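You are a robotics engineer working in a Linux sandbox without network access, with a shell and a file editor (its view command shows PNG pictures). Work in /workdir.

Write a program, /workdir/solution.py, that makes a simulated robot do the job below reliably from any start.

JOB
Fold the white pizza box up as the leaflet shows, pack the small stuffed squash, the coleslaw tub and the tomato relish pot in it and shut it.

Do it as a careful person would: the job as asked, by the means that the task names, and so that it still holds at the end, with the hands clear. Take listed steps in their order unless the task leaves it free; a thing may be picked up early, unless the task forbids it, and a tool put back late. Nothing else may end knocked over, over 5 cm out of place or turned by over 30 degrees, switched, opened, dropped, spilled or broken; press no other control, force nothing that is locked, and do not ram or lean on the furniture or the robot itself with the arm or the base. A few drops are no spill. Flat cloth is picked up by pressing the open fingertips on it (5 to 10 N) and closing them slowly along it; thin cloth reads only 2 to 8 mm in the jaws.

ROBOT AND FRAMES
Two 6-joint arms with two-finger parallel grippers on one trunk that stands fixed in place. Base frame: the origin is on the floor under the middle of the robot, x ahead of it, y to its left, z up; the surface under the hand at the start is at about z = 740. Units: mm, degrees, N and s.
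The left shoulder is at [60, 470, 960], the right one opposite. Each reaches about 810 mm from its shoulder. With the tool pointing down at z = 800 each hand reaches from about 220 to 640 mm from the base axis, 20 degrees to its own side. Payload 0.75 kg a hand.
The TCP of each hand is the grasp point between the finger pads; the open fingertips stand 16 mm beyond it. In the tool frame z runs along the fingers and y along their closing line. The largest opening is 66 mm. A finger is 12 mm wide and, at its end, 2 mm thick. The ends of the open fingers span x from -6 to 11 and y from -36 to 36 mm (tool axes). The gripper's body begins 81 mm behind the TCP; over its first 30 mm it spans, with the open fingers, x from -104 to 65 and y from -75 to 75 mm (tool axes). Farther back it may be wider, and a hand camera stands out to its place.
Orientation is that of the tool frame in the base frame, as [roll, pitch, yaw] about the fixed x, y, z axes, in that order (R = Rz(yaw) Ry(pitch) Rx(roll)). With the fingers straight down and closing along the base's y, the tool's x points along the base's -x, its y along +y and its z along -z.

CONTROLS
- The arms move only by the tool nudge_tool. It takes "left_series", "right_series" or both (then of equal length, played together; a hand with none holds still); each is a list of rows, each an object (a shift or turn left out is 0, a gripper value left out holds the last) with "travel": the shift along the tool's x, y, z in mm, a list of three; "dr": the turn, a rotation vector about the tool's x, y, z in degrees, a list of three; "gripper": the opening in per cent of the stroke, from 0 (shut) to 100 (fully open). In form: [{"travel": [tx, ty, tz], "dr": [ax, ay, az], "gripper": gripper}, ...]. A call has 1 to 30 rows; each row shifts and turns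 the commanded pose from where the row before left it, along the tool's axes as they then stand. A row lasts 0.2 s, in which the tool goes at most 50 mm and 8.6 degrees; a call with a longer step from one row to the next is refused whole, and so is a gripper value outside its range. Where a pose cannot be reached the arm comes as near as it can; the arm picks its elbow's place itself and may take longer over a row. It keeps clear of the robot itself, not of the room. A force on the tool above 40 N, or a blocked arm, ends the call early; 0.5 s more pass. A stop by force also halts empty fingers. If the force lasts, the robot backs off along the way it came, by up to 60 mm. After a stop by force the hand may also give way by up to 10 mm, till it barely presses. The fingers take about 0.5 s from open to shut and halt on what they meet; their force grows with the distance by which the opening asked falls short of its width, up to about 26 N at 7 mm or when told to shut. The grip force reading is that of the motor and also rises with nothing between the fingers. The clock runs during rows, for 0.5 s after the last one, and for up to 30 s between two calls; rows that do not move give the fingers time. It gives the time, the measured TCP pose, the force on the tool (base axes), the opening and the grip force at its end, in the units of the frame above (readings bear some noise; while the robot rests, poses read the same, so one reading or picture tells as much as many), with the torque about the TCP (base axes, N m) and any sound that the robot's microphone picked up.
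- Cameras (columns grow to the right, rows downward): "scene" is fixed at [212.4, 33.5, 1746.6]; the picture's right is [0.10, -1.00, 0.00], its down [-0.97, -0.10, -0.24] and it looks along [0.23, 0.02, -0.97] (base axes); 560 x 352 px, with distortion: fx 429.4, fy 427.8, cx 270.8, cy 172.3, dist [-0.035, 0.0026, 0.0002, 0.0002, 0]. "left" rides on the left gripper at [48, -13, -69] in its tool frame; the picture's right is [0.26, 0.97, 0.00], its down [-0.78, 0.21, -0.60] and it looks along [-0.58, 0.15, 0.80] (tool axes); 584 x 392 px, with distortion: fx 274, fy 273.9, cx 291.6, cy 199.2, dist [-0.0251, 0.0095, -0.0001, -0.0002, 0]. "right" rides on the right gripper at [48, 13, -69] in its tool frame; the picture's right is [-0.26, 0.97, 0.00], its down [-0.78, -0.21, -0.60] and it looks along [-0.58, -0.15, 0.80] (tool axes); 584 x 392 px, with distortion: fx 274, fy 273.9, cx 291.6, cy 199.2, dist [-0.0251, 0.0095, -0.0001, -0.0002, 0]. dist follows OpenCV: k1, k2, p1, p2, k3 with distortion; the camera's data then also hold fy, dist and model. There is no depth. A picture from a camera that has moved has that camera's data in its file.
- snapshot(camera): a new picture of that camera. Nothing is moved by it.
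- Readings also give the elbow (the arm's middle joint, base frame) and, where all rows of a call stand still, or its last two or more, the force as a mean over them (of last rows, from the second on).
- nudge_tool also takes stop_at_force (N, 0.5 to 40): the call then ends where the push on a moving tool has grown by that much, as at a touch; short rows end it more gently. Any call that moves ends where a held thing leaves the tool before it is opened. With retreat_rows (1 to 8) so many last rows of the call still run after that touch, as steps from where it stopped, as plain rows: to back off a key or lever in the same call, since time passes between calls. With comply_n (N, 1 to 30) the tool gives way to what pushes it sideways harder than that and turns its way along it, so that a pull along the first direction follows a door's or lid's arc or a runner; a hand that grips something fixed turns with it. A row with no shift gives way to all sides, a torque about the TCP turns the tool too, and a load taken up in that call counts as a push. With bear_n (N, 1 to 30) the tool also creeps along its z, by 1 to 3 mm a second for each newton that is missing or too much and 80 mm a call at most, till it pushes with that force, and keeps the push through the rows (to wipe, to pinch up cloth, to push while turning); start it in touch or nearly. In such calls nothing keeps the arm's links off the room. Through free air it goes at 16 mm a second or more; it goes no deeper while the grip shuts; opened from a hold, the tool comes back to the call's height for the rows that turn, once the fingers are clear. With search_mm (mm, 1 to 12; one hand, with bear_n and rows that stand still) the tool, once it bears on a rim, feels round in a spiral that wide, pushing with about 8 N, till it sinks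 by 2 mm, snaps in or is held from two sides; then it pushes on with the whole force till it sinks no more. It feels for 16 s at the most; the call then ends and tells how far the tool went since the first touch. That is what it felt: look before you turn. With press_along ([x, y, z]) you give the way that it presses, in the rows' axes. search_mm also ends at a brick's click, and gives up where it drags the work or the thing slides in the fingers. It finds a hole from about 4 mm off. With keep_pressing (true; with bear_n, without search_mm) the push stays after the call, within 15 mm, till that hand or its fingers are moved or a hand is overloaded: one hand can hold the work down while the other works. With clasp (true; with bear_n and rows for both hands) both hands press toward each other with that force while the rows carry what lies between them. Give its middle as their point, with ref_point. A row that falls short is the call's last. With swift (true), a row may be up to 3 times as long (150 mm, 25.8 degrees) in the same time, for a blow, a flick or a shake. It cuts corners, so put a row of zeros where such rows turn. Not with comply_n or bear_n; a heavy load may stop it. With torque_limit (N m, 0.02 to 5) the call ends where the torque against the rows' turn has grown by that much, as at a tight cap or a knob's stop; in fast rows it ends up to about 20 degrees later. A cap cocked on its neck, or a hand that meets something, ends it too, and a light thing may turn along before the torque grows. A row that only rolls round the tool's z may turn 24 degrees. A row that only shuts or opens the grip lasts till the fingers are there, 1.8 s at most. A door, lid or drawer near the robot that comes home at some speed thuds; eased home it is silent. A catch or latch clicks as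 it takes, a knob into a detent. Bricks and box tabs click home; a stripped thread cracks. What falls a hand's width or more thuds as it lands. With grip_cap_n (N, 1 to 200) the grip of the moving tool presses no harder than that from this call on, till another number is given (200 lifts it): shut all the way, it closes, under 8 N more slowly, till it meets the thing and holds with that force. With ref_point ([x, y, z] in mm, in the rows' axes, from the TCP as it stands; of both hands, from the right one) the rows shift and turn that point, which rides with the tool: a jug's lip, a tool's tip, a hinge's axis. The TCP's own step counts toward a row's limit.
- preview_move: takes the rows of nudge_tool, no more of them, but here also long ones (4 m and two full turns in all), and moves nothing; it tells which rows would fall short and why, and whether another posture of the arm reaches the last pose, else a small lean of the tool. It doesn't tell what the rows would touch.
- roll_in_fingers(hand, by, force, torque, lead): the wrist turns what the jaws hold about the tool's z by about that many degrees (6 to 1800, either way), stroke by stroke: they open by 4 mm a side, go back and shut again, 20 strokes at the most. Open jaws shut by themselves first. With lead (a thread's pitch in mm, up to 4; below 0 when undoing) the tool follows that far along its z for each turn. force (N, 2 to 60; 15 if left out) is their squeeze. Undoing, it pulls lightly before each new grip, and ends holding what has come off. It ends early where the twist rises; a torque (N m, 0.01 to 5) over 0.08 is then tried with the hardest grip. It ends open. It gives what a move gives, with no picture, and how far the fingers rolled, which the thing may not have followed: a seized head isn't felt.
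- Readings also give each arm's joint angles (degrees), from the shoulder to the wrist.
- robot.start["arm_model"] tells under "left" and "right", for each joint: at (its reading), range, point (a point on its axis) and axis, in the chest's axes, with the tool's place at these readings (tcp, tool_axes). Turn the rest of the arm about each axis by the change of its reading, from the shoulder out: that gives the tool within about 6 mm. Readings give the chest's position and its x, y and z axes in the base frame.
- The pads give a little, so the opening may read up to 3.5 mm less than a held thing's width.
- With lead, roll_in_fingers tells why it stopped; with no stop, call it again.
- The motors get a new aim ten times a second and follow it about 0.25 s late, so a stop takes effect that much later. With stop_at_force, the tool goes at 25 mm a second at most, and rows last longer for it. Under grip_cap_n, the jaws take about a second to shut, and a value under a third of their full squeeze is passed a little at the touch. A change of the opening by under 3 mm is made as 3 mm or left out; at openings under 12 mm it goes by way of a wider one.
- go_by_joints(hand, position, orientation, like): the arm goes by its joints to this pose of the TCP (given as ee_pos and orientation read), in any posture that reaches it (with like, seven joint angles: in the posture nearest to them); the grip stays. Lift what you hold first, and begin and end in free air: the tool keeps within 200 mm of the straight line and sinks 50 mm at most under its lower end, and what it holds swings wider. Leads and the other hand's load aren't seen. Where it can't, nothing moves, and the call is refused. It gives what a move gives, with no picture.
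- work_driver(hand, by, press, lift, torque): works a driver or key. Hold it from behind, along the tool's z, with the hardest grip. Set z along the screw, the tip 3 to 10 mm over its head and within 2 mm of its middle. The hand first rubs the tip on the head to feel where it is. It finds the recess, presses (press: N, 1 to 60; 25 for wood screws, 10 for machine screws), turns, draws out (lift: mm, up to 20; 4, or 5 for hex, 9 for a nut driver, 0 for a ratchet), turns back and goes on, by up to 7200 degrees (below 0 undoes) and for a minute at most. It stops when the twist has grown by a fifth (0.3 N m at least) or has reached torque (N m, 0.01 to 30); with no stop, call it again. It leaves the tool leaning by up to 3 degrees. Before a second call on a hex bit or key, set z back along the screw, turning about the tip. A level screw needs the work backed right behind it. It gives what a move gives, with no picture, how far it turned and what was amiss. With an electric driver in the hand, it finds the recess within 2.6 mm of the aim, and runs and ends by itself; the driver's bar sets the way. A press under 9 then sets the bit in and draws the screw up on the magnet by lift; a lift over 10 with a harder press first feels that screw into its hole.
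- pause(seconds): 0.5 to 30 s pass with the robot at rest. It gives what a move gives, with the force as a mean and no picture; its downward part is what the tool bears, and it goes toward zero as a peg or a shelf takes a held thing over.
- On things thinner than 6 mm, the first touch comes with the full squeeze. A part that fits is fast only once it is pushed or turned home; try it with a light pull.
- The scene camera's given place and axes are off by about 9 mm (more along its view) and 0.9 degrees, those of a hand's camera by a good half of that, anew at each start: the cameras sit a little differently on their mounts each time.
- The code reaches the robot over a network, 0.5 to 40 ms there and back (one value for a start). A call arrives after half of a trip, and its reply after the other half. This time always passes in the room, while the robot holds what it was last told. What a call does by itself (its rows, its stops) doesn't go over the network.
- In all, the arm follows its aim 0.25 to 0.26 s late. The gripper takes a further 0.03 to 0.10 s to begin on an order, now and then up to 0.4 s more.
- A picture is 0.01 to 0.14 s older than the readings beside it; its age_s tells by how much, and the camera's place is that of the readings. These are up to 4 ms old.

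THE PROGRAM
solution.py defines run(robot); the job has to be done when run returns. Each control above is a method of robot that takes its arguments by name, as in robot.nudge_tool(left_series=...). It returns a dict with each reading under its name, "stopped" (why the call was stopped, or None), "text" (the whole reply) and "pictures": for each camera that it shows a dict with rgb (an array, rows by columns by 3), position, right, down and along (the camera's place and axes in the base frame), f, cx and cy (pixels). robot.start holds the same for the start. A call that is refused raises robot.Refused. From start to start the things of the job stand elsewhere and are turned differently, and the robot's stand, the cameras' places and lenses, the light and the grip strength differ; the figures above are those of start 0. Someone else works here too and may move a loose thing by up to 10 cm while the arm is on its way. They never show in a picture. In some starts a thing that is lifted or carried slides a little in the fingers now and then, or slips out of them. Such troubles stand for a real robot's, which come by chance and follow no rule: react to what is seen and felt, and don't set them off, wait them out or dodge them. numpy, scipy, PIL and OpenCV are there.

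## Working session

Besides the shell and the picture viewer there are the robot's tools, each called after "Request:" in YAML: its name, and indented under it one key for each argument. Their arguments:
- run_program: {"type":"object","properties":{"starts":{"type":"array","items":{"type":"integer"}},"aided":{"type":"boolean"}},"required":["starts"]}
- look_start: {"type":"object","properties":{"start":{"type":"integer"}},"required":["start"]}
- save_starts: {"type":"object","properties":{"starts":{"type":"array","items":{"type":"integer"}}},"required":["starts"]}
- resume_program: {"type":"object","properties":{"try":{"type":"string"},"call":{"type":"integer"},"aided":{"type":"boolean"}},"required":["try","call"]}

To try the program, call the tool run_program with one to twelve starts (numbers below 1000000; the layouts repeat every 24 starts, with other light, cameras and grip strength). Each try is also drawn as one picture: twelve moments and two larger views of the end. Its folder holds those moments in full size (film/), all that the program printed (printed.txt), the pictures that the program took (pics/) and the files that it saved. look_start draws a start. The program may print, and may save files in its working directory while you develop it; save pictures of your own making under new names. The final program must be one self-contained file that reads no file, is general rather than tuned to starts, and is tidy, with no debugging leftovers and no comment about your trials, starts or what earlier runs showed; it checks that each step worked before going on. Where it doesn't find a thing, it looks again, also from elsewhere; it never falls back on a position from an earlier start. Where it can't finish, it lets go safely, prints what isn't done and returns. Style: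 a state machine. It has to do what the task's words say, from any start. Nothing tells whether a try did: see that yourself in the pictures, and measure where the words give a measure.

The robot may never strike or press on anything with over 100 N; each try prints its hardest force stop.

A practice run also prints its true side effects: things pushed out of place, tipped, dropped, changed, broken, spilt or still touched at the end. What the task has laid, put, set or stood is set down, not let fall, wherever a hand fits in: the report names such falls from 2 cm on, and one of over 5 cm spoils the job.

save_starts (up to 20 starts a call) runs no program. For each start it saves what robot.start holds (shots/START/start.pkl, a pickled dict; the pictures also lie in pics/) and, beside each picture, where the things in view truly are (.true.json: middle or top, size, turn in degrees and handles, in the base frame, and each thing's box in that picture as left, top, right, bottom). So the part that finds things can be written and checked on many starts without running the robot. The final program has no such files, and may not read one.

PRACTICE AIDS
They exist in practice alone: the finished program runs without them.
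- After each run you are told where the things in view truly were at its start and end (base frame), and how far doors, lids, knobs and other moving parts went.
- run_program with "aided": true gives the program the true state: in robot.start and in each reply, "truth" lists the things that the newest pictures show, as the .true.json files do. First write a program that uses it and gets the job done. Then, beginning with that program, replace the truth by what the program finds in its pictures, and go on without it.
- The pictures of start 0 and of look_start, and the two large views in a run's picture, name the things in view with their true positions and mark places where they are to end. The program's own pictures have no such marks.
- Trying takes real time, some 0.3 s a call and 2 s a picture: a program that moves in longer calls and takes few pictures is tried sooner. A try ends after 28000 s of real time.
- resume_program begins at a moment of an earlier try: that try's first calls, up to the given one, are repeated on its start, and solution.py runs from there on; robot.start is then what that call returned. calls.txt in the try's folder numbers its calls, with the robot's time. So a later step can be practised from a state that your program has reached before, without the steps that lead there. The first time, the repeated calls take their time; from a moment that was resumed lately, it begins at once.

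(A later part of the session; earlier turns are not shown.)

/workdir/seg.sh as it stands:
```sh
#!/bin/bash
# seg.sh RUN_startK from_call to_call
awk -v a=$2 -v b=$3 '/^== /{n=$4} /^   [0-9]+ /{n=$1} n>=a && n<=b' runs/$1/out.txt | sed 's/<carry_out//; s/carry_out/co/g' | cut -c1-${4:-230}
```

```bash
cd /workdir; python3 sum.py 093 | cut -c1-1900
```

```text
0  SURVEY|0  SIDES|18 >D388,-153,-5 fs 15|40 fs 34|55 fs 75|70 fs 88|85 >S421,-170,-18 ns 15|108 ns 34|122 ns 71|137 ns 86|152  EARS|152 Orb|162 Orb|173 Orb|184 >S349,-171,2 Orb|202  ROLL|202 wt 15|216 wt 15 22|230 wt 22 22 30|244 wt 30 30 77 77|263  FRONT|263 fw 14|279 fw 30|294  FRONT|294 fw ? 49  FRONT|315 >S332,-183,2 Loc S40 ? wt=77[est 95]  FRONT|346  FRONT|346 >S378,-177,2 wt=77[est 95] fw wt=77[est 95] ? 51 wt=63[est 74]  FRONT|375 >S330,-179,2 51 wt=63[est 74] 51 wt=63[est 74] Loc wt=63[est 74]  FRONT|395  FRONT|395 fw wt=78[est 95] ? 51 iw=36[est 21]  FRONT|416 >S328,-197,1 51 iw=36[est 22] 50[est 55] Loc wt=66[est 76]  FRONT|436  FRONT|436 >S386,-154,11 wt=77[est 93] fw wt=77[est 93] ? 51 wt=63[est 74]  FRONT|465 >S330,-172,0 wt=63[est 74] 50[est 55] >S334,-189,-1 50[est 55] 50[est 55] Loc wt=63[est 74]  FRONT|493  FRONT|493 fw wt=77[est 95] ? ? 51 iw=36[est 17]  FRONT|515 >S347,-189,-4 wt=62[est 73] 50[est 55] Loc!21 wt=62[est 73]  FRONT|532  FRONT|532 fw wt=76[est 94] ? Sh 51 wt=68[est 88]  FRONT|547 >S348,-187,-4 wt=68[est 89] Loc!21 wt=68[est 89]  FRONT|567  FRONT|567 fw wt=78[est 94] ? ? 51  FRONT|590 >S347,-189,-5 Loc!20 iw=36[est 26]  FRONT|610  FRONT|610 >S375,-168,5 wt=78[est 95] fw wt=78[est 95] ? 51 wt=62[est 74]  FRONT|640 >S344,-187,-5 wt=62[est 74] Loc!16 wt=62[est 74]  FRONT|661  FRONT|661 fw wt=78[est 95] ? ? 51  FRONT|684 >S344,-187,-5 Loc!20 iw=36[est 26]  FRONT|704  FRONT|704 >S375,-169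,5 wt=78[est 95] fw wt=78[est 95] ? 51 wt=62[est 74]  FRONT|733 >S346,-190,-5 wt=62[est 74] Loc!21 wt=62[est 74]  FRONT|753  FRONT|753 fw wt=78[est 95] ? ? 51 wt=61[est 71]  FRONT|775 >S345,-189,-5 wt=61[est 73] 50 wt=61[est 73] Loc!18 wt=61[est 73]  FRONT|797  FRONT|797 fw wt=78[est 95] ? ? 51 wt=61[est 71]  FRONT|819 >S333,-172,2 wt=61[est 73] 50 wt=61[est 73] Loc wt=61[est 73]  FRONT|841  FRONT|841 fw wt=75[est 93] ? 51[est 56]  FRONT|861 >S336,-171,1 51
  END call 1007 t 1918 cpu 115 ns=84 fs=86 nfe=80 ffe=81 nbe=65 fbe=68 fw=40 wt=78 iw=33
6  SURVEY|0  SIDES|18 fs 6|32 fs 17|45 fs 37|59 fs 73|74 fs 84|89 >S413,-202,-18 ns 15|112 ns 35|125 ns 70|141 ns 85|156  EARS|156 Orb|165 Orb|176 Orb|186 Orb|197  ROLL|197 >S386,-205,13 wt 1 1|223 wt 14|238 wt 14 24|252 wt 24 40|266 wt 40 75 75|284  FRONT|284 fw 15|299 fw 30|313  FRONT|313 fw ? 49  FRONT|334 Loc S40 ? ?  FRONT|362  FRONT|362 fw ? 51  FRONT|382 >S423,-228,22 Loc wt=76[est 93]  FRONT|402  FRONT|402 fw wt=76[est 93] ? 51 wt=62[est 74]  FRONT|422 >S436,-244,22 wt=62[est 74] Loc wt=62[est 73]  FRONT|443  FRONT|443 fw wt=76[est 94] ? 51 wt=62[est 74]  FRONT|463 >S428,-238,24 wt=62[est 74] Loc wt=62[est 73]  FRONT|484  FRONT|484 fw wt=76[est 94] ? 51 wt=61[est 73]  FRONT|504 >S433,-249,25 wt=61[est 74] Loc wt=62[est 73]  FRONT|525  FRONT|525 fw wt=76[est 93] ? 51 wt=62[est 73]  FRONT|545 >S415,-238,27 wt=62[est 73] Loc wt=62[est 74]  FRONT|566  FRONT|566 fw wt=76[est 94] ? 51 wt=63[est 74]  FRONT|586 >S414,-241,28 wt=63[est 74] Loc wt=63[est 73]  FRONT|607  FRONT|607 fw wt=76[est 93] ? 51 wt=63[est 74]  FRONT|627 >S400,-245,30 wt=63[est 75] Loc wt=63[est 74]  FRONT|649  FRONT|649 fw wt=73[est 92] ? 51 wt=62[est 74]  FRONT|669 >S403,-266,32 wt=62[est 74] Loc wt=62[est 74]  FRONT|691  FRONT|691 fw wt=74[est 92] ? 51 wt=62[est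 74]  FRONT|712 >S379,-257,35 wt=62[est 74] Loc wt=62[est 73]  FRONT|734  FRONT|734 fw wt=76[est 93] ? 51 wt=63[est 74]  FRONT|755 >S386,-285,37 wt=63[est 74] Loc wt=63[est 73] ? ?  FRONT|792  FRONT|792 fw ? Sh 49  FRONT|811 >S383,-285,37 Loc wt=76[est 91]  FRONT|831  FRONT|831 fw wt=76[est 91] ? 49 wt=61[est 71]  FRONT|850 >S358,-283,40 iw=32[est 14] Loc wt=61[est 71]  FRONT|870  FRONT|870 fw wt=75[est 91] ? Sh 48 iw=24[est 13]  FRONT|889 Loc iw=24[est 14]  FRONT|901  FRONT|901 fw 40 wt=75[est 90] ? 48[est 53]  FRONT|921 >S385,-257,34 iw=28[est 13] ? 48 iw=28[est 12] Loc wt=60[est 70]  FRONT|943  FRONT|943 fw wt=70[est 84] ? 49 iw=24[est
  END call 982 t 1903 cpu 109 ns=84 fs=82 nfe=78 ffe=81 nbe=67 fbe=65 fw=37 wt=75 iw=31
8  SURVEY|0  SIDES|18 >D361,-169,30 fs 15|39 fs 35|52 fs 73|67 fs 88|83 >S404,-284,-13 ns 16|106 ns 38|119 ns Sh 70|133 ns 86|147  EARS|147 Orb|156 Orb|165 >S366,-265,27 Orb|183 >S382,-139,-14 Orb|201  ROLL|201 >S373,-206,8 wt 16 16|225 wt 28|240 wt 28 75 75|259  FRONT|259 fw 15|273 fw 31|288  FRONT|288 fw ? 50  FRONT|309 Loc Sh Sh <click, click> nfe=70[est 89]  EARS|337 Sec nfe=70[est 89]|347 Sec nfe=70[est 89]|356  FLAPS|356 fl nfe=70[est 89] 21|371 fl nfe=70[est 89] 65|387 fl nfe=70[est 89] 103|402 >S402,-343,27 nfe=70[est 89] nw 19|427 nw ? 50|441 fwg 22[est 13] 22|458 fwg 22 51|473  LID|473 >S386,-125,-2 ? Rai|525  PACK|525 re:.00(0,0) co:.00(0,-0) sq:.80(-4,-2) >S354,-52,-12 ? Pac!10 re:.90(4,-7)|550 Pac co:.00(0,1)|562 Pac sq:.87(-6,-0)|575  LID|577 >S366,-172,-62 Cla 81 bw=91[est 55] 81[est 42]|615  LID|615 Pre 92|625  HANDS|625 "PRINT The box is folded, packed and shut" 
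  END call 626 t 1057 cpu 70 ns=91 fs=91 nfe=90 ffe=90 nbe=98 fbe=98 fw=89 wt=91 iw=88 bw=90 l=92 nw=88 fwg=88 fl=103
9  SURVEY|0  SIDES|18 ns 15|33 ns 37|47 ns 73|62 ns 88|77 >S377,-198,-4 fs 15|99 fs 35|113 fs 74|129 fs 88|144  EARS|144 Orb|153 Orb|164 >S435,-213,-26 Orb|182 Orb|193  ROLL|193 >S409,-255,-5 wt 15 15|218 wt 26 26|234 wt 46|248 wt 46 82 82|266  FRONT|266 fw 15|282 fw 30|297  FRONT|297 fw 49  FRONT|318 Loc Sh Sh <click, click>  EARS|346 Sec|355 Sec|365  FLAPS|365 fl 22|380 fl 68|395 fl 103|410 >S323,-427,25 ? nw 20|436 nw 20 47|452 >S446,-122,-34 fwg 21|476 fwg 43|491  LID|491 >S349,-139,-5 Rai bw=87[est 46]|541  PACK|541 re:.94(-1,-4) co:.99(-1,-3) sq:.81(6,-2) Pac!18 re:.96(2,1)|556 Pac co:.99(3,2)|568 >S331,-106,4 Pac sq:.96(-1,-1)|589  LID|591 >S367,-168,-66 Cla ? 82 bw=89[est 55] 82[est 42]|633  LID|633 Pre ERR(-0.7,-11.7,-0.1) 92|643  HANDS|643 "PRINT The box is folded, packed and shut" 
  END call 644 t 1086 cpu 72 ns=90 fs=90 nfe=90 ffe=90 nbe=96 fbe=96 fw=89 wt=87 iw=92 bw=89 l=92 nw=88 fwg=88 fl=103
10  SURVEY|0  SIDES|18 ns 14|34 ns 31|49 ns 68|63 ns 86|77 >S361,-162,4 fs 17|100 fs 30|115 fs 68|130 fs Sh 76|143 fs ERR(-1.9,11.1,-1.2) 88|157  EARS|157 Orb|166 Orb|177 >S428,-141,-15 Orb S40|194 Orb|204  ROLL|204 >S363,-185,7 wt 14 14|230 wt 26|244 wt 26 42|258 wt 42 80 80|276  FRONT|276 fw 16|290 fw 30|305  FRONT|305 fw ? Sh 36  FRONT|324  FRONT|324 fw ? nfe=79[est 60] 49  FRONT|344 Loc nfe=79[est 60] Sh <click, click>  EARS|374 Sec|384 Sec|393  FLAPS|393 fl 18|408 fl 60|423 fl 103|438 >S366,-368,26 nw 20|462 nw 20 ? 45|477 fwg ? 18|492 fwg 18 ? 47|508  LID|508 >S360,-148,-3 Rai bw=85[est 48]|558  PACK|558 re:.00(2,4) co:.00(1,4) sq:.78(-1,0) Pac re:.99(1,6)|573 >S350,-67,5 Pac co:.00(-0,4)|595 Pac sq:.99(-3,2)|607  LID|609 >S349,-128,-65 Cla 80[est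 93] ? 80 ?|651  LID|651 Pre 90|662  HANDS|662 "PRINT The box is folded, packed and shut" 
  END call 663 t 1128 cpu 65 ns=91 fs=89 nfe=90 ffe=90 nbe=101 fbe=99 fw=89 wt=90 iw=89 bw=90 l=90 nw=88 fwg=88 fl=103
15  SURVEY|0  SIDES|18 >D378,-187,20 >D371,-193,17 fs 17|47 fs 37|62 fs 72|78 fs 88|94 >S436,-170,-24 ns 17|117 ns 31|130 ns 72|144 ns 86|159  EARS|159 Orb|168 Orb|177 Orb|188 >S360,-173,7 Orb|205  ROLL|205 wt 1 1|222 wt 15 15|238 wt 26|253 wt 26 42|267 wt 42 79 79|285  FRONT|285 fw 16|299 fw ? 29|312  FRONT|312 fw ? 47  FRONT|333 >S401,-130,38 Loc Sh Sh <click, click>  EARS|367 Sec|378 Sec|388  FLAPS|388 fl 20|404 fl 67|419 fl 103|435 >S479,-59,-23 nw 20|458 nw 51|472 fwg 21|488 fwg 21 50|503  LID|503 >S422,-81,-14 Rai|552  PACK|552 re:.00(2,-4) co:.00(1,-3) sq:.82(6,-4) >S356,-1,-5 Pac re:.99(-2,-4)|575 Pac co:.98(-0,-5)|587 Pac sq:.00(-2,-5)|600  LID|602 >S376,-167,-66 ? Cla 81 ?|644  LID|644 Pre 92|655  HANDS|655 "PRINT The box is folded, packed and shut" 
  END call 656 t 1081 cpu 68 ns=91 fs=91 nfe=90 ffe=90 nbe=101 fbe=101 fw=90 wt=82 iw=97 bw=89 l=92 nw=88 fwg=88 fl=103
16  SURVEY|0  SIDES|17 fs 16|31 fs 38|45 fs 72|61 fs 88|76 >S419,-166,-15 ns 15|101 ns 35|116 ns 71|130 ns 87|145  EARS|145 Orb S40|154 Orb|165 >S325,-176,7 Orb|183 Orb|193  ROLL|193 wt 16 16|211 wt 26|226 wt 26 38|240 wt 38 76 76|258  FRONT|258 fw 16|273 fw 29|287  FRONT|287 fw Sh 40  FRONT|307  FRONT|307 fw ? nfe=78[est 65] 48  FRONT|328 >S315,-163,6 nfe=78[est 65] ? nfe=78[est 65] Loc nfe=78[est 65] ? ?  FRONT|366  FRONT|366 fw ? Sh 49  FRONT|380 >S322,-171,7 ? ? Loc wt=76[est 90]  FRONT|406  FRONT|406 fw wt=76[est 91] ? S40 38  FRONT|422  FRONT|422 fw ? S40 38  FRONT|438  FRONT|438 >S330,-278,17 ? fw Sh 50  FRONT|467 >S312,-171,7 ? Loc wt=76[est 89]  FRONT|490  FRONT|490 fw wt=76[est 90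] ? 50 iw=29[est 16]  FRONT|510 >S312,-167,6 iw=29[est 17] ? 49[est 54] Loc iw=29[est 17]  FRONT|534  FRONT|534 fw wt=76[est 92] ? 50 iw=29[est 16]  FRONT|554 >S318,-165,4 iw=29[est 17] 49[est 54] Loc iw=29[est 17]  FRONT|574  FRONT|574 fw wt=76[est 91] ? 50 iw=29[est 16]  FRONT|595 >S322,-181,4 iw=29[est 18] 49[est 54] Loc iw=29[est 17]  FRONT|615  FRONT|615 fw wt=76[est 91] ? 50 iw=29[est 16]  FRONT|635 >S320,-182,3 50[est 55] 49[est 55] Loc iw=29[est 17]  FRONT|657  FRONT|657 fw wt=76[est 91] ? 50 iw=29[est 15]  FRONT|677 >S313,-179,13 iw=29[est 16] ? 49 iw=29[est 16] Loc iw=29[est 17]  FRONT|700  FRONT|700 fw wt=73[est 87] ? 50 iw=29[est 16]  FRONT|720 >S313,-174,13 iw=29[est 18] ? 49[est 54] Loc iw=29[est 17]  FRONT|742  FRONT|742 fw wt=73[est 87] ? 50[est 55]  FRONT|762 >S310,-170,12 iw=29[est 18] 49[est 55] Loc iw=29[est 17]  FRONT|783  FRONT|783 fw wt=76[est 91] ? 50 iw=29[est 16]  FRONT|804 >S334,-181,3 iw=29[est 18] 49[est 54] Loc iw=29[est 17]  FRONT|821  FRONT|821 fw wt=76[est 91] ? 50[est 55]  FRONT|842 >S329,-180,3 50[est 55] 50[est 55] Loc iw=29[est 18] <click, click>  EARS|876 Sec|886 Sec|895  FLAPS|895 fl 22|911 fl S40 60|926 fl 64|941 fl 103|956 >S439,-38,-28 fwg 2
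  END call 1195 t 2268 cpu 139 ns=90 fs=90 nfe=90 ffe=90 nbe=97 fbe=98 fw=90 wt=82 iw=97 bw=89 l=92 nw=88 fwg=88 fl=103
17  SURVEY|0  SIDES|18 >D380,-211,13 >D366,-196,9 fs 19|46 fs 40|60 fs 72|75 fs 87|91 >S413,-201,-14 ns 14|115 ns 36|129 ns 73|143 ns 86|158  EARS|158 Orb S40|166 Orb|177 Orb|187 >S323,-144,9 Orb|205  ROLL|205 wt 15|220 wt 15 27|234 wt 27 44|249 wt 44 80 80|268  FRONT|268 fw 16|282 fw 30|297  FRONT|297 fw ? 33  FRONT|317  FRONT|317 fw ? nfe=77[est 55] 49  FRONT|338 >S328,-115,30 nfe=77[est 55] Loc nfe=76[est 55] Sh Sh <click, click>  EARS|372 Sec|382 Sec|391  FLAPS|391 nw 17|406 nw 17 52[est 47]|421 fwg 21|435 fwg 46|449 fl 22|464 fl 68|480 fl 103|496  LID|496 >S379,-140,-1 Rai|548  PACK|548 re:.99(2,-7) co:.00(3,-6) sq:.75(9,-4) >S346,-1,-13 wt=92[est 82] Pac re:.63(6,-5) "the relish pot is not where it was"|562 re:.48(-78,-18) co:.00(3,-6) sq:.75(9,-4) re:.28(-227,-98) re:.29(-82,-79) re:.31(-235,-89) re:.28(-239,-249) re:.32(-330,-391) re:.19(-196,-405) "some of the food is not to be seen"|577 re:.99(2,-7) Pac re:.96(5,-15) wt=92[est 82]|592 Pac co:.00(5,-6) wt=92[est 82]|605 Pac sq:.98(2,-6) wt=92[est 82]|616  LID|618 >S369,-145,-63 wt=92[est 82] Cla wt=92[est 82] 80 ?|658  LID|658 Pre wt=92[est 82] 90|667  HANDS|667 "PRINT The box is folded, packed and shut" 
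  END call 668 t 1119 cpu 64 ns=90 fs=90 nfe=90 ffe=90 nbe=100 fbe=99 fw=89 wt=92 iw=87 bw=90 l=90 nw=88 fwg=88 fl=103
26  SURVEY|0  SIDES|18 fs 17|33 fs 31|47 fs 69|63 fs 87|78 >S430,-177,-24 ns 13|102 ns 29|117 ns 68|131 ns 87|147  EARS|147 Orb|156 Orb|167 Orb|178 Orb|189  ROLL|189 >S393,-151,17 wt 15|212 wt 15 26|226 wt 26 44|241 wt 44 82 82|260  FRONT|260 fw 16|275 fw 21|290  FRONT|290 fw ? 16[est 23]  FRONT|309 fw 16[est 22] ? 24|323 fw ? 32|337  FRONT|337 fw ? nfe=81[est 71] 52  FRONT|358 >S363,-125,29 nfe=81[est 71] Loc nfe=81[est 71] Sh Sh <click, click>  EARS|397 Sec|408 Sec|419  FLAPS|419 nw 20[est 15]|435 nw 20[est 15] 46|449 fl 21|464 fl 70|478 fl 103|492 >S470,-51,-31 fwg 19|516 fwg 44|531  LID|531 >S420,-84,-11 Rai|581  PACK|581 re:.00(-2,-0) co:.00(-2,0) sq:.73(-6,-4) Pac re:.91(-1,0)|596 >S387,-0,26 ? Pac co:.00(-0,3)|622 Pac sq:.95(-5,3)|635  LID|637 >S391,-123,-54 Cla 80 ? 80 ?|681  LID|681 Pre ? ERR(-5.3,-11.3,0.3) 92|694  HANDS|694 "PRINT The box is folded, packed and shut" 
  END call 695 t 1172 cpu 69 ns=90 fs=91 nfe=90 ffe=90 nbe=100 fbe=100 fw=90 wt=82 iw=97 bw=89 l=92 nw=88 fwg=88 fl=103
27  SURVEY|0  SIDES|18 fs 16|33 fs 32|47 fs 71|62 fs 86|78 >S421,-211,-21 ns 15|101 ns 36|114 ns 73|128 ns 86|143  EARS|143 Orb|154 Orb|165 Orb|174 Orb|185  ROLL|185 >S449,-202,39 wt 14|209 wt 14 26|223 wt 26 48|238 wt 48 78 78|257  FRONT|257 fw 16|273 fw 34|288  FRONT|288 fw ? 50  FRONT|309 Loc Sh <click, click>  EARS|337 Sec|347 Sec|356  FLAPS|356 >S452,-86,-2 fwg 0[est 11]|380 fwg 0[est 12] 0[est 10] 2[est 15]|396 fwg 2[est 14] 2[est 12] 0[est 16]|412 fwg 0[est 14] 0[est 13] 1[est 16]|428 fwg 1[est 14] 1[est 12] 1[est 16]|444 fwg 1[est 14] ? 4[est 17]|459 fwg 4[est 15] 4[est 13] 6[est 17]|475 fwg 6[est 16] 6[est 14] 40|490 fwg iw=98[est 88] 51|505 nw iw=98[est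 88] 4|521 nw iw=98[est 88] 4 iw=98[est 88] 22|536 nw 51|552 fl 20|568 fl 63|582 fl 103|596  LID|596 Rai|637  PACK|637 re:.00(1,-4) co:.00(0,-3) sq:.77(-4,-6) >S365,10,-5 Pac re:.00(3,-2)|663 Pac co:.00(4,-4)|676 Pac sq:.99(-0,-5)|689  LID|691 >S403,-126,-55 ? Cla 80 ? 80 ?|736  LID|736 Pre 92|747  HANDS|747 "PRINT The box is folded, packed and shut" 
  END call 748 t 1212 cpu 72 ns=91 fs=91 nfe=90 ffe=90 nbe=100 fbe=101 fw=89 wt=88 iw=92 bw=91 l=92 nw=88 fwg=88 fl=103
31  SURVEY|0  SIDES|18 fs 17|33 >D356,-183,-2 fs 31|56 fs 70|72 fs 86|88 >S424,-215,-12 ns 15|112 ns 36|125 ns 73|141 ns 87|156  EARS|156 Orb S40|164 Orb|173 >S352,-206,-1 Orb|192 Orb|202  ROLL|202 wt 15|218 wt 15 25|232 wt 25 Sh 41[est 35]|247 wt 41[est 35] 41[est 35] 76[est 71] 76[est 71]|265  FRONT|265 fw 14|280 fw 30|294  FRONT|294 fw nfe=76[est 55] 47  FRONT|313 >S338,-157,19 nfe=76[est 55] Loc nfe=75[est 55] Sh Sh <click, click>  EARS|347 Sec|358 Sec|367  FLAPS|367 fl 20|382 fl 65|397 fl 103|413 nw 20|428 nw 47|443 fwg ? 16|459 >S416,-50,-20 fwg 40|483 fwg 53|499  LID|499 Rai ? ? ? ? fwg=53[est 39]|551 >S407,-49,-4 fwg=53[est 39] Rai l=10[est 20] ? ? ?|583  PACK|583 re:.99(0,-7) co:.00(2,-6) sq:.75(10,-4) >S361,-0,-5 Pac re:.97(6,-7)|608 Pac co:.00(4,-7)|621 Pac sq:.99(0,-8)|633  LID|635 >S361,-159,-65 ? Cla 82 bw=89[est 55] 82[est 42] 82 ?|681  LID|681 Pre 91|692  HANDS|692 "PRINT The box is folded, packed and shut" 
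  END call 693 t 1179 cpu 86 ns=90 fs=89 nfe=90 ffe=90 nbe=99 fbe=98 fw=89 wt=89 iw=90 bw=90 l=91 nw=88 fwg=88 fl=103
37  SURVEY|0  SIDES|18 >D374,-189,23 ns 14|39 ns 36|52 ns 72|67 ns 87|82 >S399,-232,-10 fs 15|105 fs 33|119 fs 70|135 fs 87|150  EARS|150 Orb|159 Orb|169 Orb|180 >S409,-144,-18 Orb|199  ROLL|199 >S397,-145,32 wt 17|222 wt 17 27|236 wt 27 44|251 wt 44 Sh 85 85|270  FRONT|270 fw 15|286 fw ? 30|301  FRONT|301 fw ffe=80[est 70] 50  FRONT|321 Loc ffe=80[est 70] S42  FRONT|339  FRONT|339 fw 51  FRONT|359 >S460,-226,40 51 50[est 55] Loc S42  FRONT|385  FRONT|385 fw 51[est 56] ? 51[est 57]  FRONT|404 >S471,-219,37 51[est 57] 50[est 57] Loc  FRONT|424  FRONT|424 fw 41[est 46] ? Sh 51  FRONT|444 >S478,-225,38 Loc  FRONT|467  FRONT|467 fw 51[est 56] ? 51[est 56]  FRONT|488 >S470,-215,36 51[est 56] 50[est 56] Loc ? ? nfe=74[est 85]  FRONT|523  FRONT|523 fw nfe=74[est 84] 47  FRONT|543 >S468,-210,35 ? Loc  FRONT|566  FRONT|566 fw 49  FRONT|587 >S474,-216,37 ? Loc Sh <click, click>  EARS|626 Sec|637 Sec|646  FLAPS|646 >S453,-88,-4 nw 19|669 nw 50|683 fwg 21|698 fwg 51|714 fl 20|729 fl 64|743 fl 103|757  LID|757 Rai bw=86[est 48]|798  PACK|798 re:.99(0,-4) co:.00(-1,-3) sq:.80(4,-1) >S358,-28,-16 Pac re:.00(-0,-5)|822 Pac co:.81(-0,-4)|834 Pac sq:.99(-1,-1)|846  LID|848 >S373,-169,-66 Cla 80 ?|890  LID|890 Pre 92|899  HANDS|899 "PRINT The box is folded, packed and shut" 
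  END call 900 t 1639 cpu 101 ns=90 fs=91 nfe=90 ffe=90 nbe=101 fbe=101 fw=89 wt=91 iw=88 bw=90 l=92 nw=88 fwg=88 fl=103
```

```bash
cd /workdir; for a in "0 322 346" "6 334 362" "37 321 339" "16 340 366"; do set -- $a; echo START $1; ./seg.sh 093_start$1 $2 $3 215 | grep -v "travel\|home_in:411"; done
```

```text
START 0
   322 withdraw:1336<carry r e [-2.4 0.9 -0.2] tip [96.3 42.6 87.8] F [2.2 2.6 -1.3] op 65.5/0 fs=87 ffe=84 box 340,-185 2
  LOOK 71 right 32 0.82 blur 1.2 moved [6.0 1.5] -0.1 err [-2.0 3.3] -0.2 rise 0.4 [-0.1 -0.0] ns 78(79)~5.0 nfe 72(78)~5.0 ffe 79(84)~2.0 iw -2(-1)~2.4 0.3s
 STEP Lock {'x': -10, 'finger': 1} margin 36 at [337.9 -181.7] 2 cpu 1.2
  LOOK 72 right 60 0.89 blur 2.1 moved [-1.8 0.2] 0.4 err [-3.8 3.6] 0.2 rise 1.1 [-0.3 0.3] ns 88(79)~1.8 nfe 72(78)~5.0 ffe 79(84)~2.0 0.4s
   326 home_in:408<push_up r e [2.1 -1.0 1.4] tip [-12.4 124.8 73.9] F [0.0 0.6 1.3] op 65.5/0 box 340,-185 2
   327 push_up:1730 r e [1.5 1.2 -5.0] tip [-11.8 65.3 53.1] F [3.5 6.8 2.0] op 65.4/0 ns=87 nfe=118 ffe=103 fw=82 wt=92 iw=2 box 341,-201 3
   328 push_up:1732 r e [3.1 1.2 -4.2] tip [-11.6 56.3 48.5] F [1.8 6.8 6.8] op 65.3/0 ns=92 fs=90 nfe=111 ffe=89 fw=85 wt=96 iw=4 box 343,-213 3
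   329 push_up:1733 r e [3.1 2.8 -3.7] tip [-11.5 56.1 48.2] F [1.8 7.3 12.6] op 65.0/0 box 343,-213 3
   330 free_ears:1746 r e [1.5 -8.5 -2.4] tip [-12.2 54.3 47.5] F [2.5 5.5 10.3] op 40.2/2 wt=94 iw=6 box 341,-227 2
   331 free_ears:1752 r e [1.5 -2.7 0.3] tip [-11.8 53.9 47.6] F [-0.6 -4.9 19.3] op 44.2/0 nfe=109 iw=8 box 341,-229 2
   332 free_ears:1753 r e [1.5 0.7 0.3] tip [-12.2 54.6 47.6] F [-1.0 -2.7 21.1] op 34.6/0 box 341,-226 2
   333 free_ears:1755 r e [1.1 -2.6 0.0] tip [-12.4 84.0 50.8] F [-2.2 4.6 22.7] op 36.0/2 nfe=90 ffe=92 fw=91 wt=97 iw=1 box 341,-226 2
   334 free_ears:1758 r e [0.7 -0.9 0.1] tip [-11.5 84.4 50.8] F [-2.5 5.4 22.9] op 33.2/1 ffe=90 box 340,-229 2
   335 free_ears:1761 r e [1.6 -0.8 -0.3] tip [-11.0 84.4 50.7] F [-0.3 0.5 17.8] op 33.2/1 box 340,-229 2
   336 roll_over:1772 r e [-0.3 3.4 5.5] tip [-11.8 52.5 46.8] F [-8.1 -1.0 28.4] op 46.6/2 wt=98 iw=10 bw=-2 box 339,-227 2 z761 t13
   337 roll_over:1779 r e [0.0 9.2 8.9] tip [-11.2 62.1 44.9] F [-5.7 0.2 30.4] op 38.8/6 iw=18 box 339,-225 2 z768 t18
   338 roll_over:1779 r e [0.0 13.7 11.1] tip [-11.2 67.0 42.7] F [-2.5 5.7 30.9] op 35.8/8 iw=27 box 339,-223 2 z775 t23
   339 roll_over:1779 r e [0.3 18.5 11.7] tip [-10.8 73.4 39.3] F [-0.9 8.1 29.0] op 29.6/3 iw=39 box 339,-220 2 z784 t29
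   340 roll_over:1779 r e [1.2 12.1 5.1] tip [-11.4 70.8 29.7] F [-0.3 4.9 22.1] op 26.3/7 fw=89 iw=62 box 339,-221 1 z807 t50
   341 roll_over:1779 r e [2.2 10.2 7.2] tip [-11.4 70.9 29.3] F [-0.5 5.3 31.5] op 25.8/25 wt=95 iw=65 box 340,-221 1 z807 t50
  STOP stopped in row 2 (right hand): the force on the tool passed its limit at 40 N (the readings are from after the
   342 roll_over:1779 r e [0.0 0.0 0.0] tip [-11.5 61.5 26.0] F [0.6 -0.4 0.0] op 25.5/0 box 339,-214 0 z820 t67
   343 withdraw:1336<give_up r e [-1.1 0.5 -0.5] tip [-11.7 192.8 114.7] F [-0.3 0.3 -1.9] op 65.6/0 ns=86 fs=87 nfe=84 ffe=85 fw=51 wt=77 iw=35 bw=-0 box 344,-301 3
  LOOK 73 right FAILED box 344,-301 3
  LOOK 74 right 83 0.82 blur 1.9 moved [1.5 -93.1] 0.0 err [-1.7 4.0] -0.7 rise 0.0 [-0.1 0.0] ns 86(86)~0.7 fs 87(87)~0.5 nfe 80(84)~6.0 ffe 80(85)~6.0 fw 55(51)~1.5 wt 95(77)~3.4 iw 10(35)~3.9 3.0s
== raise_front call 346 t 532 cpu 37 angles ns=86 fs=87 nfe=80 ffe=80 nbe=69 fbe=68 fw=55 wt=95 iw=10
== set_front call 346 t 532 cpu 37 angles ns=86 fs=87 nfe=80 ffe=80 nbe=69 fbe=68 fw=55 wt=95 iw=10
 CARRY Slide [103.0 40.0 28.0] [342.1 -297.1] 2 -> [378.1 -177.1] 2
START 6
== lock_front call 334 t 501 cpu 32 angles ns=83 fs=75 nfe=71 ffe=76 nbe=69 fbe=64 fw=49 wt=62
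 STEP Lock {'x': -10, 'finger': 1} margin 53 at [404.1 -214.6] 13 cpu 0.0
  LOOK 75 right 67 0.87 blur 1.6 moved [1.2 -0.5] 0.3 err [-0.6 0.3] 0.9 rise 0.4 [0.0 -0.1] nfe 71(76)~5.0 iw -3(-1)~2.3 0.4s
   337 home_in:408<push_up r e [2.4 1.8 4.3] tip [-10.4 124.6 75.3] F [1.7 1.9 1.3] op 65.9/0 box 406,-215 12
   338 home_in:412<push_up r e [0.2 -0.9 -2.2] tip [-12.2 121.9 69.0] F [4.9 5.7 -1.2] op 65.9/0 box 406,-215 12
   339 push_up:1730 r e [-1.1 -1.7 -1.8] tip [-10.9 63.6 56.3] F [4.0 5.3 3.3] op 65.9/0 ns=82 fs=81 nfe=116 fw=81 wt=87 iw=2 box 410,-235 13
   340 push_up:1732 r e [-1.5 -3.5 -2.3] tip [-11.6 49.0 50.3] F [4.3 5.0 2.9] op 65.9/0 ns=90 fs=90 nfe=122 fw=92 box 412,-243 13
   341 push_up:1733 r e [-2.0 -2.3 -2.0] tip [-11.9 48.4 49.9] F [5.8 7.8 11.8] op 65.5/0 box 412,-243 13
   342 free_ears:1746 r e [-1.0 -9.6 -3.0] tip [-12.7 48.8 48.7] F [2.0 4.3 4.7] op 40.7/4 ns=92 fs=92 nfe=90 wt=89 iw=5 box 416,-260 12
   343 free_ears:1752 r e [-1.1 -6.4 -4.3] tip [-12.4 46.5 44.5] F [3.8 1.6 4.8] op 44.4/0 ns=90 fw=87 wt=96 iw=8 box 417,-264 12
   344 free_ears:1753 r e [-1.8 -5.6 0.1] tip [-11.4 47.2 48.8] F [-8.5 -4.9 22.7] op 35.1/0 iw=2 bw=-2 box 415,-264 12 z744 t2
   345 free_ears:1755 r e [-2.2 -0.4 0.0] tip [-12.8 79.7 50.6] F [-4.9 7.3 22.5] op 36.3/2 wt=99 bw=0 box 416,-264 12
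   346 free_ears:1758 r e [-1.4 -0.1 -0.1] tip [-12.4 78.9 50.3] F [-5.4 6.4 22.9] op 33.3/1 box 417,-267 12
   347 free_ears:1761 r e [-0.2 -6.9 -0.1] tip [-10.5 78.3 50.2] F [-2.3 1.1 13.3] op 33.3/0 fw=89 box 419,-273 13
   348 roll_over:1772 r e [2.1 3.5 6.3] tip [-10.1 51.0 47.6] F [-10.2 0.2 27.4] op 45.9/3 iw=14 bw=-2 box 420,-275 12 z766 t17
   349 roll_over:1779 r e [2.6 12.0 8.4] tip [-10.4 60.7 44.3] F [-5.7 3.9 26.5] op 38.9/6 iw=26 l=-2 box 420,-270 12 z779 t26
   350 roll_over:1779 r e [2.9 17.6 9.4] tip [-10.0 63.5 40.7] F [-2.4 9.1 24.6] op 36.3/9 iw=36 box 419,-265 12 z789 t33
   351 roll_over:1779 r e [1.4 3.4 -2.1] tip [-9.1 51.8 25.9] F [2.1 4.7 15.9] op 27.8/0 iw=62 bw=-0 l=0 box 416,-263 12 z819 t65
   352 roll_over:1779 r e [1.4 -0.0 1.2] tip [-9.0 52.2 25.9] F [-5.5 -0.6 20.4] op 25.2/4 box 416,-264 12 z819 t65
   353 roll_over:1779 r e [2.4 -1.9 3.7] tip [-9.7 55.7 26.0] F [-4.9 -0.6 27.3] op 20.4/8 wt=97 box 417,-265 11 z819 t65
   354 roll_over:1779 r e [3.7 -4.1 5.5] tip [-8.3 59.8 26.3] F [-8.7 -3.0 28.8] op 14.8/8 box 417,-266 11 z818 t64
  STOP stopped in row 2 (right hand): the force on the tool passed its limit at 40 N (the readings are from after the
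   355 seat:1792 r e [0.0 0.0 0.0] tip [-8.5 71.4 28.2] F [-2.3 0.0 5.3] op 8.1/0 iw=59 l=-1 box 417,-265 11 z819 t64
   356 seat:1795 r e [4.4 -0.2 14.5] tip [-8.1 65.5 27.1] F [-6.2 -4.4 30.3] op 0.0/25 iw=61 box 417,-263 11 z818 t63
   357 seat:1797 r e [3.9 1.8 4.1] tip [-7.4 72.5 31.2] F [5.4 3.0 3.3] op 30.0/1 iw=56 box 417,-264 12 z814 t58
   358 seat:1792 r e [3.8 -8.0 8.4] tip [-8.5 62.6 27.8] F [-9.9 -7.9 25.6] op 0.0/26 iw=61 box 419,-268 12 z815 t60
   359 seat:1795 r e [5.2 -6.8 14.6] tip [-7.7 61.1 27.2] F [-17.0 -9.8 33.4] op 0.0/26 box 419,-265 12 z816 t61
   360 seat:1797 r e [4.7 1.0 4.9] tip [-7.9 68.2 32.1] F [5.5 2.7 3.0] op 30.7/0 iw=55 box 418,-267 11 z812 t56
   361 co:1695<step r e [-0.8 -1.9 -2.7] tip [-8.0 107.2 107.3] F [5.3 1.8 -0.5] op 65.9/0 ns=84 fs=83 nfe=82 fw=46 wt=74 iw=32 box 422,-307 12
  LOOK 76 right FAILED box 422,-307 12
  LOOK 76 right FAILED box 422,-307 12
  LOOK 76 right 72 0.92 blur 1.5 moved [-5.0 5.5] -0.9 err [-0.8 2.1] -0.0 rise 0.2 [0.0 0.1] ns 90(84)~2.7 fs 83(83)~0.8 nfe 80(82)~6.0 ffe 80(75)~6.0 fw 48(46)~1.2 wt 74(74)~2.8 iw 30(32)~3.1 1.0s
== raise_front call 362 t 546 cpu 34 angles ns=90 fs=83 nfe=80 ffe=80 nbe=67 fbe=64 fw=48 wt=74 iw=30
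== set_front call 362 t 546 cpu 34 angles ns=90 fs=83 nfe=80 ffe=80 nbe=67 fbe=64 fw=48 wt=74 iw=30
 STEP WallStroke {'crease': 'fw', 'finger': 1, 'middle': array([-10.0, 86.6, 2.8])} margin 61 at [420.8 -305.1] 12 cpu 0.0
START 37
== lock_front call 321 t 486 cpu 30 angles ns=82 fs=80 nfe=75 ffe=70 nbe=69 fbe=66 fw=53 wt=66
 STEP Lock {'x': -10, 'finger': 1} margin 44 at [412.4 -144.9] 31 cpu 0.0
  LOOK 72 right 55 0.82 blur 1.9 moved [0.5 0.6] 0.2 err [-0.8 1.4] 0.2 rise -1.6 [0.3 -0.3] nfe 75(80)~5.0 ffe 70(80)~5.0 iw -2(-1)~2.5 0.5s
   324 home_in:408<push_up r e [2.6 -0.4 3.8] tip [-8.6 115.7 75.5] F [0.5 0.4 0.7] op 66.0/0 box 414,-145 31
   325 home_in:412<push_up r e [1.3 -1.1 -0.4] tip [-9.9 114.9 71.4] F [0.3 0.7 1.4] op 66.0/0 box 414,-145 31
   326 push_up:1730 r e [-0.1 -4.2 -2.4] tip [-11.8 60.0 56.0] F [4.5 3.4 2.2] op 65.8/0 ns=85 fs=84 nfe=109 ffe=110 fw=77 wt=93 iw=1 box 428,-167 31
   327 push_up:1732 r e [-0.4 -7.2 -4.0] tip [-12.2 47.6 48.7] F [5.6 3.2 2.6] op 65.8/0 ns=91 fs=92 nfe=116 ffe=120 fw=88 box 434,-177 31
   328 push_up:1733 r e [-0.6 -5.4 -3.9] tip [-12.2 47.4 48.2] F [4.6 4.9 12.6] op 65.8/0 ns=90 nfe=90 box 434,-177 31
   329 free_ears:1746 r e [-0.3 -8.7 -2.1] tip [-12.3 47.0 48.1] F [3.9 3.3 4.2] op 43.2/5 iw=4 box 442,-192 30
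   330 free_ears:1752 r e [-0.7 -2.1 0.1] tip [-12.5 46.6 48.4] F [2.8 1.8 6.4] op 46.5/0 box 443,-193 30
   331 free_ears:1753 r e [0.2 -10.9 0.2] tip [-12.1 41.2 48.2] F [-6.7 -3.2 16.1] op 38.5/0 fs=90 ffe=89 fw=84 wt=97 box 445,-196 30
   332 free_ears:1755 r e [1.1 -13.2 0.2] tip [-13.2 79.7 50.8] F [-3.2 5.4 19.2] op 39.0/2 iw=2 box 454,-209 29
   333 free_ears:1758 r e [1.3 -12.2 0.2] tip [-12.6 79.3 50.8] F [-2.9 5.8 20.0] op 33.0/0 box 455,-212 29
   334 free_ears:1761 r e [1.2 -12.8 -0.1] tip [-12.7 78.7 50.4] F [3.3 1.3 7.4] op 33.5/1 iw=7 box 455,-212 29
   335 roll_over:1772 r e [2.3 -7.2 6.7] tip [-9.7 47.3 48.5] F [-10.1 0.6 22.3] op 46.0/1 bw=-2 box 459,-220 30 z744 t2
   336 roll_over:1779 r e [2.8 4.8 11.8] tip [-9.4 54.3 47.9] F [-7.0 1.1 36.1] op 38.2/3 box 459,-219 30 z743 t1
  STOP stopped in row 2 (right hand): the force on the tool passed its limit at 42 N (the readings are from after the
   337 roll_over:1779 r e [0.0 0.0 0.0] tip [-9.0 57.4 48.5] F [-1.3 -0.4 4.7] op 34.3/4 wt=95 bw=-0 box 459,-219 30
   338 withdraw:1336<give_up r e [-1.7 -0.7 -5.5] tip [-13.2 102.1 109.6] F [1.7 0.4 -3.2] op 66.0/0 ns=87 fs=86 nfe=85 ffe=84 fw=51 wt=86 iw=2 box 459,-222 30
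  LOOK 73 right 37 0.82 blur 2.2 moved [-3.6 -5.2] -1.2 err [-3.1 2.9] 0.0 rise -0.5 [-0.1 0.2] ns 90(87)~2.4 fs 85(86)~0.9 nfe 80(85)~6.0 ffe 80(84)~6.0 fw 55(51)~1.4 wt 80(86)~3.5 iw 5(2)~3.8 1.1s
== raise_front call 339 t 520 cpu 32 angles ns=90 fs=85 nfe=80 ffe=80 nbe=70 fbe=66 fw=55 wt=80 iw=5
== set_front call 339 t 520 cpu 32 angles ns=90 fs=85 nfe=80 ffe=80 nbe=70 fbe=66 fw=55 wt=80 iw=5
 STEP WallStroke {'crease': 'fw', 'finger': 1, 'middle': array([-10.0, 86.6, 2.8])} margin 90 at [454.9 -221.0] 30 cpu 0.0
START 16
   341 home_in:408<push_up r e [0.2 -2.3 3.5] tip [-9.0 119.9 73.4] F [0.3 1.0 1.5] op 66.0/0 box 319,-163 8
   342 home_in:412<push_up r e [1.0 -0.1 -0.7] tip [-8.4 122.0 69.3] F [-3.5 -5.9 0.0] op 66.0/0 box 319,-163 8
   343 push_up:1730 r e [2.6 2.6 -2.4] tip [-10.6 70.4 55.8] F [2.5 5.7 3.8] op 66.0/0 ns=83 nfe=108 ffe=95 fw=75 wt=92 iw=2 box 325,-186 8
   344 push_up:1732 r e [4.4 -2.0 -5.8] tip [-10.1 54.1 47.0] F [3.4 6.0 2.2] op 65.6/0 ns=91 fs=90 nfe=94 ffe=89 fw=86 wt=96 iw=6 box 327,-195 8
   345 push_up:1733 r e [2.5 -6.8 -10.6] tip [-10.7 49.9 42.0] F [3.9 5.2 5.1] op 66.0/0 nfe=92 iw=14 box 326,-198 8
   346 free_ears:1746 r e [1.1 -6.6 -2.3] tip [-12.8 43.2 42.3] F [3.1 2.6 -1.5] op 46.9/2 nfe=90 iw=8 box 328,-208 8
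   347 free_ears:1752 r e [2.5 -1.2 1.4] tip [-12.1 42.2 43.8] F [2.6 0.6 0.5] op 50.7/1 wt=98 iw=7 box 329,-208 8
   348 free_ears:1753 r e [1.9 -2.9 1.5] tip [-12.3 39.7 43.8] F [-3.9 -4.2 6.6] op 41.5/0 box 328,-207 8
   349 free_ears:1755 r e [2.3 -4.0 -0.1] tip [-11.1 78.7 51.2] F [-2.5 3.1 11.9] op 41.8/2 iw=3 box 329,-212 8
   350 free_ears:1758 r e [2.4 -4.3 -0.2] tip [-11.7 78.3 51.1] F [-4.2 0.3 14.6] op 32.6/0 box 330,-216 8
   351 free_ears:1761 r e [2.7 -4.7 0.1] tip [-11.4 78.9 51.2] F [2.1 1.5 3.2] op 33.0/1 box 330,-217 8
   352 roll_over:1772 r e [1.9 1.2 6.4] tip [-11.0 47.7 48.8] F [-5.0 -3.3 17.6] op 44.5/0 iw=5 bw=-3 box 328,-217 8 z748 t4
   353 roll_over:1779 r e [2.2 7.9 11.6] tip [-10.3 58.0 47.7] F [-7.3 -4.9 24.9] op 37.1/2 wt=95 iw=14 box 328,-216 8 z754 t8
   354 roll_over:1779 r e [2.6 12.1 14.4] tip [-9.9 62.3 46.0] F [-2.7 2.4 28.0] op 35.0/6 wt=93 iw=23 l=-2 box 328,-214 8 z761 t13
   355 roll_over:1779 r e [2.8 16.1 16.2] tip [-9.5 67.6 43.7] F [-2.3 3.7 25.1] op 31.3/8 wt=97 iw=28 box 328,-212 8 z769 t19
   356 roll_over:1779 r e [3.1 17.0 19.4] tip [-10.1 72.9 43.8] F [-4.3 0.1 25.7] op 26.2/10 iw=31 box 329,-212 8 z770 t20
   357 roll_over:1779 r e [3.3 19.4 21.0] tip [-9.9 78.9 43.0] F [-2.0 3.3 24.7] op 20.7/10 fw=88 iw=40 box 329,-211 8 z774 t22
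   358 roll_over:1779 r e [3.8 20.8 21.5] tip [-9.5 82.9 42.0] F [-2.4 4.1 23.3] op 16.7/13 iw=51 box 329,-209 8 z779 t26
   359 seat:1792 r e [4.5 3.5 6.2] tip [-7.7 150.5 25.6] F [-2.3 -2.3 1.5] op 0.0/26 ns=86 fs=87 nfe=84 ffe=85 nbe=68 fw=49 wt=76 iw=29 bw=-1 box 335,-262 8
   360 seat:1795 r e [4.6 2.8 6.2] tip [-7.6 149.9 18.8] F [-3.1 -2.9 1.1] op 0.0/26 box 335,-262 8
   361 seat:1797 r e [2.4 2.0 4.5] tip [-9.0 159.9 23.5] F [3.7 3.3 -2.2] op 29.6/0 box 335,-266 8
   362 seat:1792 r e [4.8 4.3 7.9] tip [-6.7 158.5 27.3] F [-0.5 -2.4 -1.0] op 0.0/26 box 335,-266 8
   363 seat:1795 r e [4.2 3.8 6.2] tip [-7.3 158.0 18.9] F [-1.6 -2.7 1.1] op 0.0/26 box 335,-266 8
   364 seat:1797 r e [2.6 3.2 3.8] tip [-8.7 165.5 22.8] F [2.8 3.0 -1.8] op 30.3/0 box 335,-266 8
   365 co:1695<step r e [3.0 2.0 5.6] tip [-7.9 168.7 115.9] F [3.9 4.1 -0.9] op 66.0/0 box 335,-266 8
  LOOK 76 right FAILED box 335,-266 8
  LOOK 76 right FAILED box 335,-266 8
  LOOK 76 right 28 0.87 blur 2.6 moved [-0.5 -50.0] -0.2 err [-4.1 3.8] -0.9 rise -0.1 [0.1 0.1] ns 86(86)~6.0 fs 86(87)~1.5 nfe 80(84)~6.0 ffe 80(85)~6.0 fw 53(49)~1.9 wt 75(76)~4.9 iw 26(29)~5.3 1.0s
== raise_front call 366 t 602 cpu 37 angles ns=86 fs=86 nfe=80 ffe=80 nbe=68 fbe=67 fw=53 wt=75 iw=26
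== set_front call 366 t 602 cpu 37 angles ns=86 fs=86 nfe=80 ffe=80 nbe=68 fbe=67 fw=53 wt=75 iw=26
 STEP WallStroke {'crease': 'fw', 'finger': 1, 'middle': array([15.0, 86.6, 2.8])} margin 43 at [330.4 -262.8] 7 cpu 0.0
```

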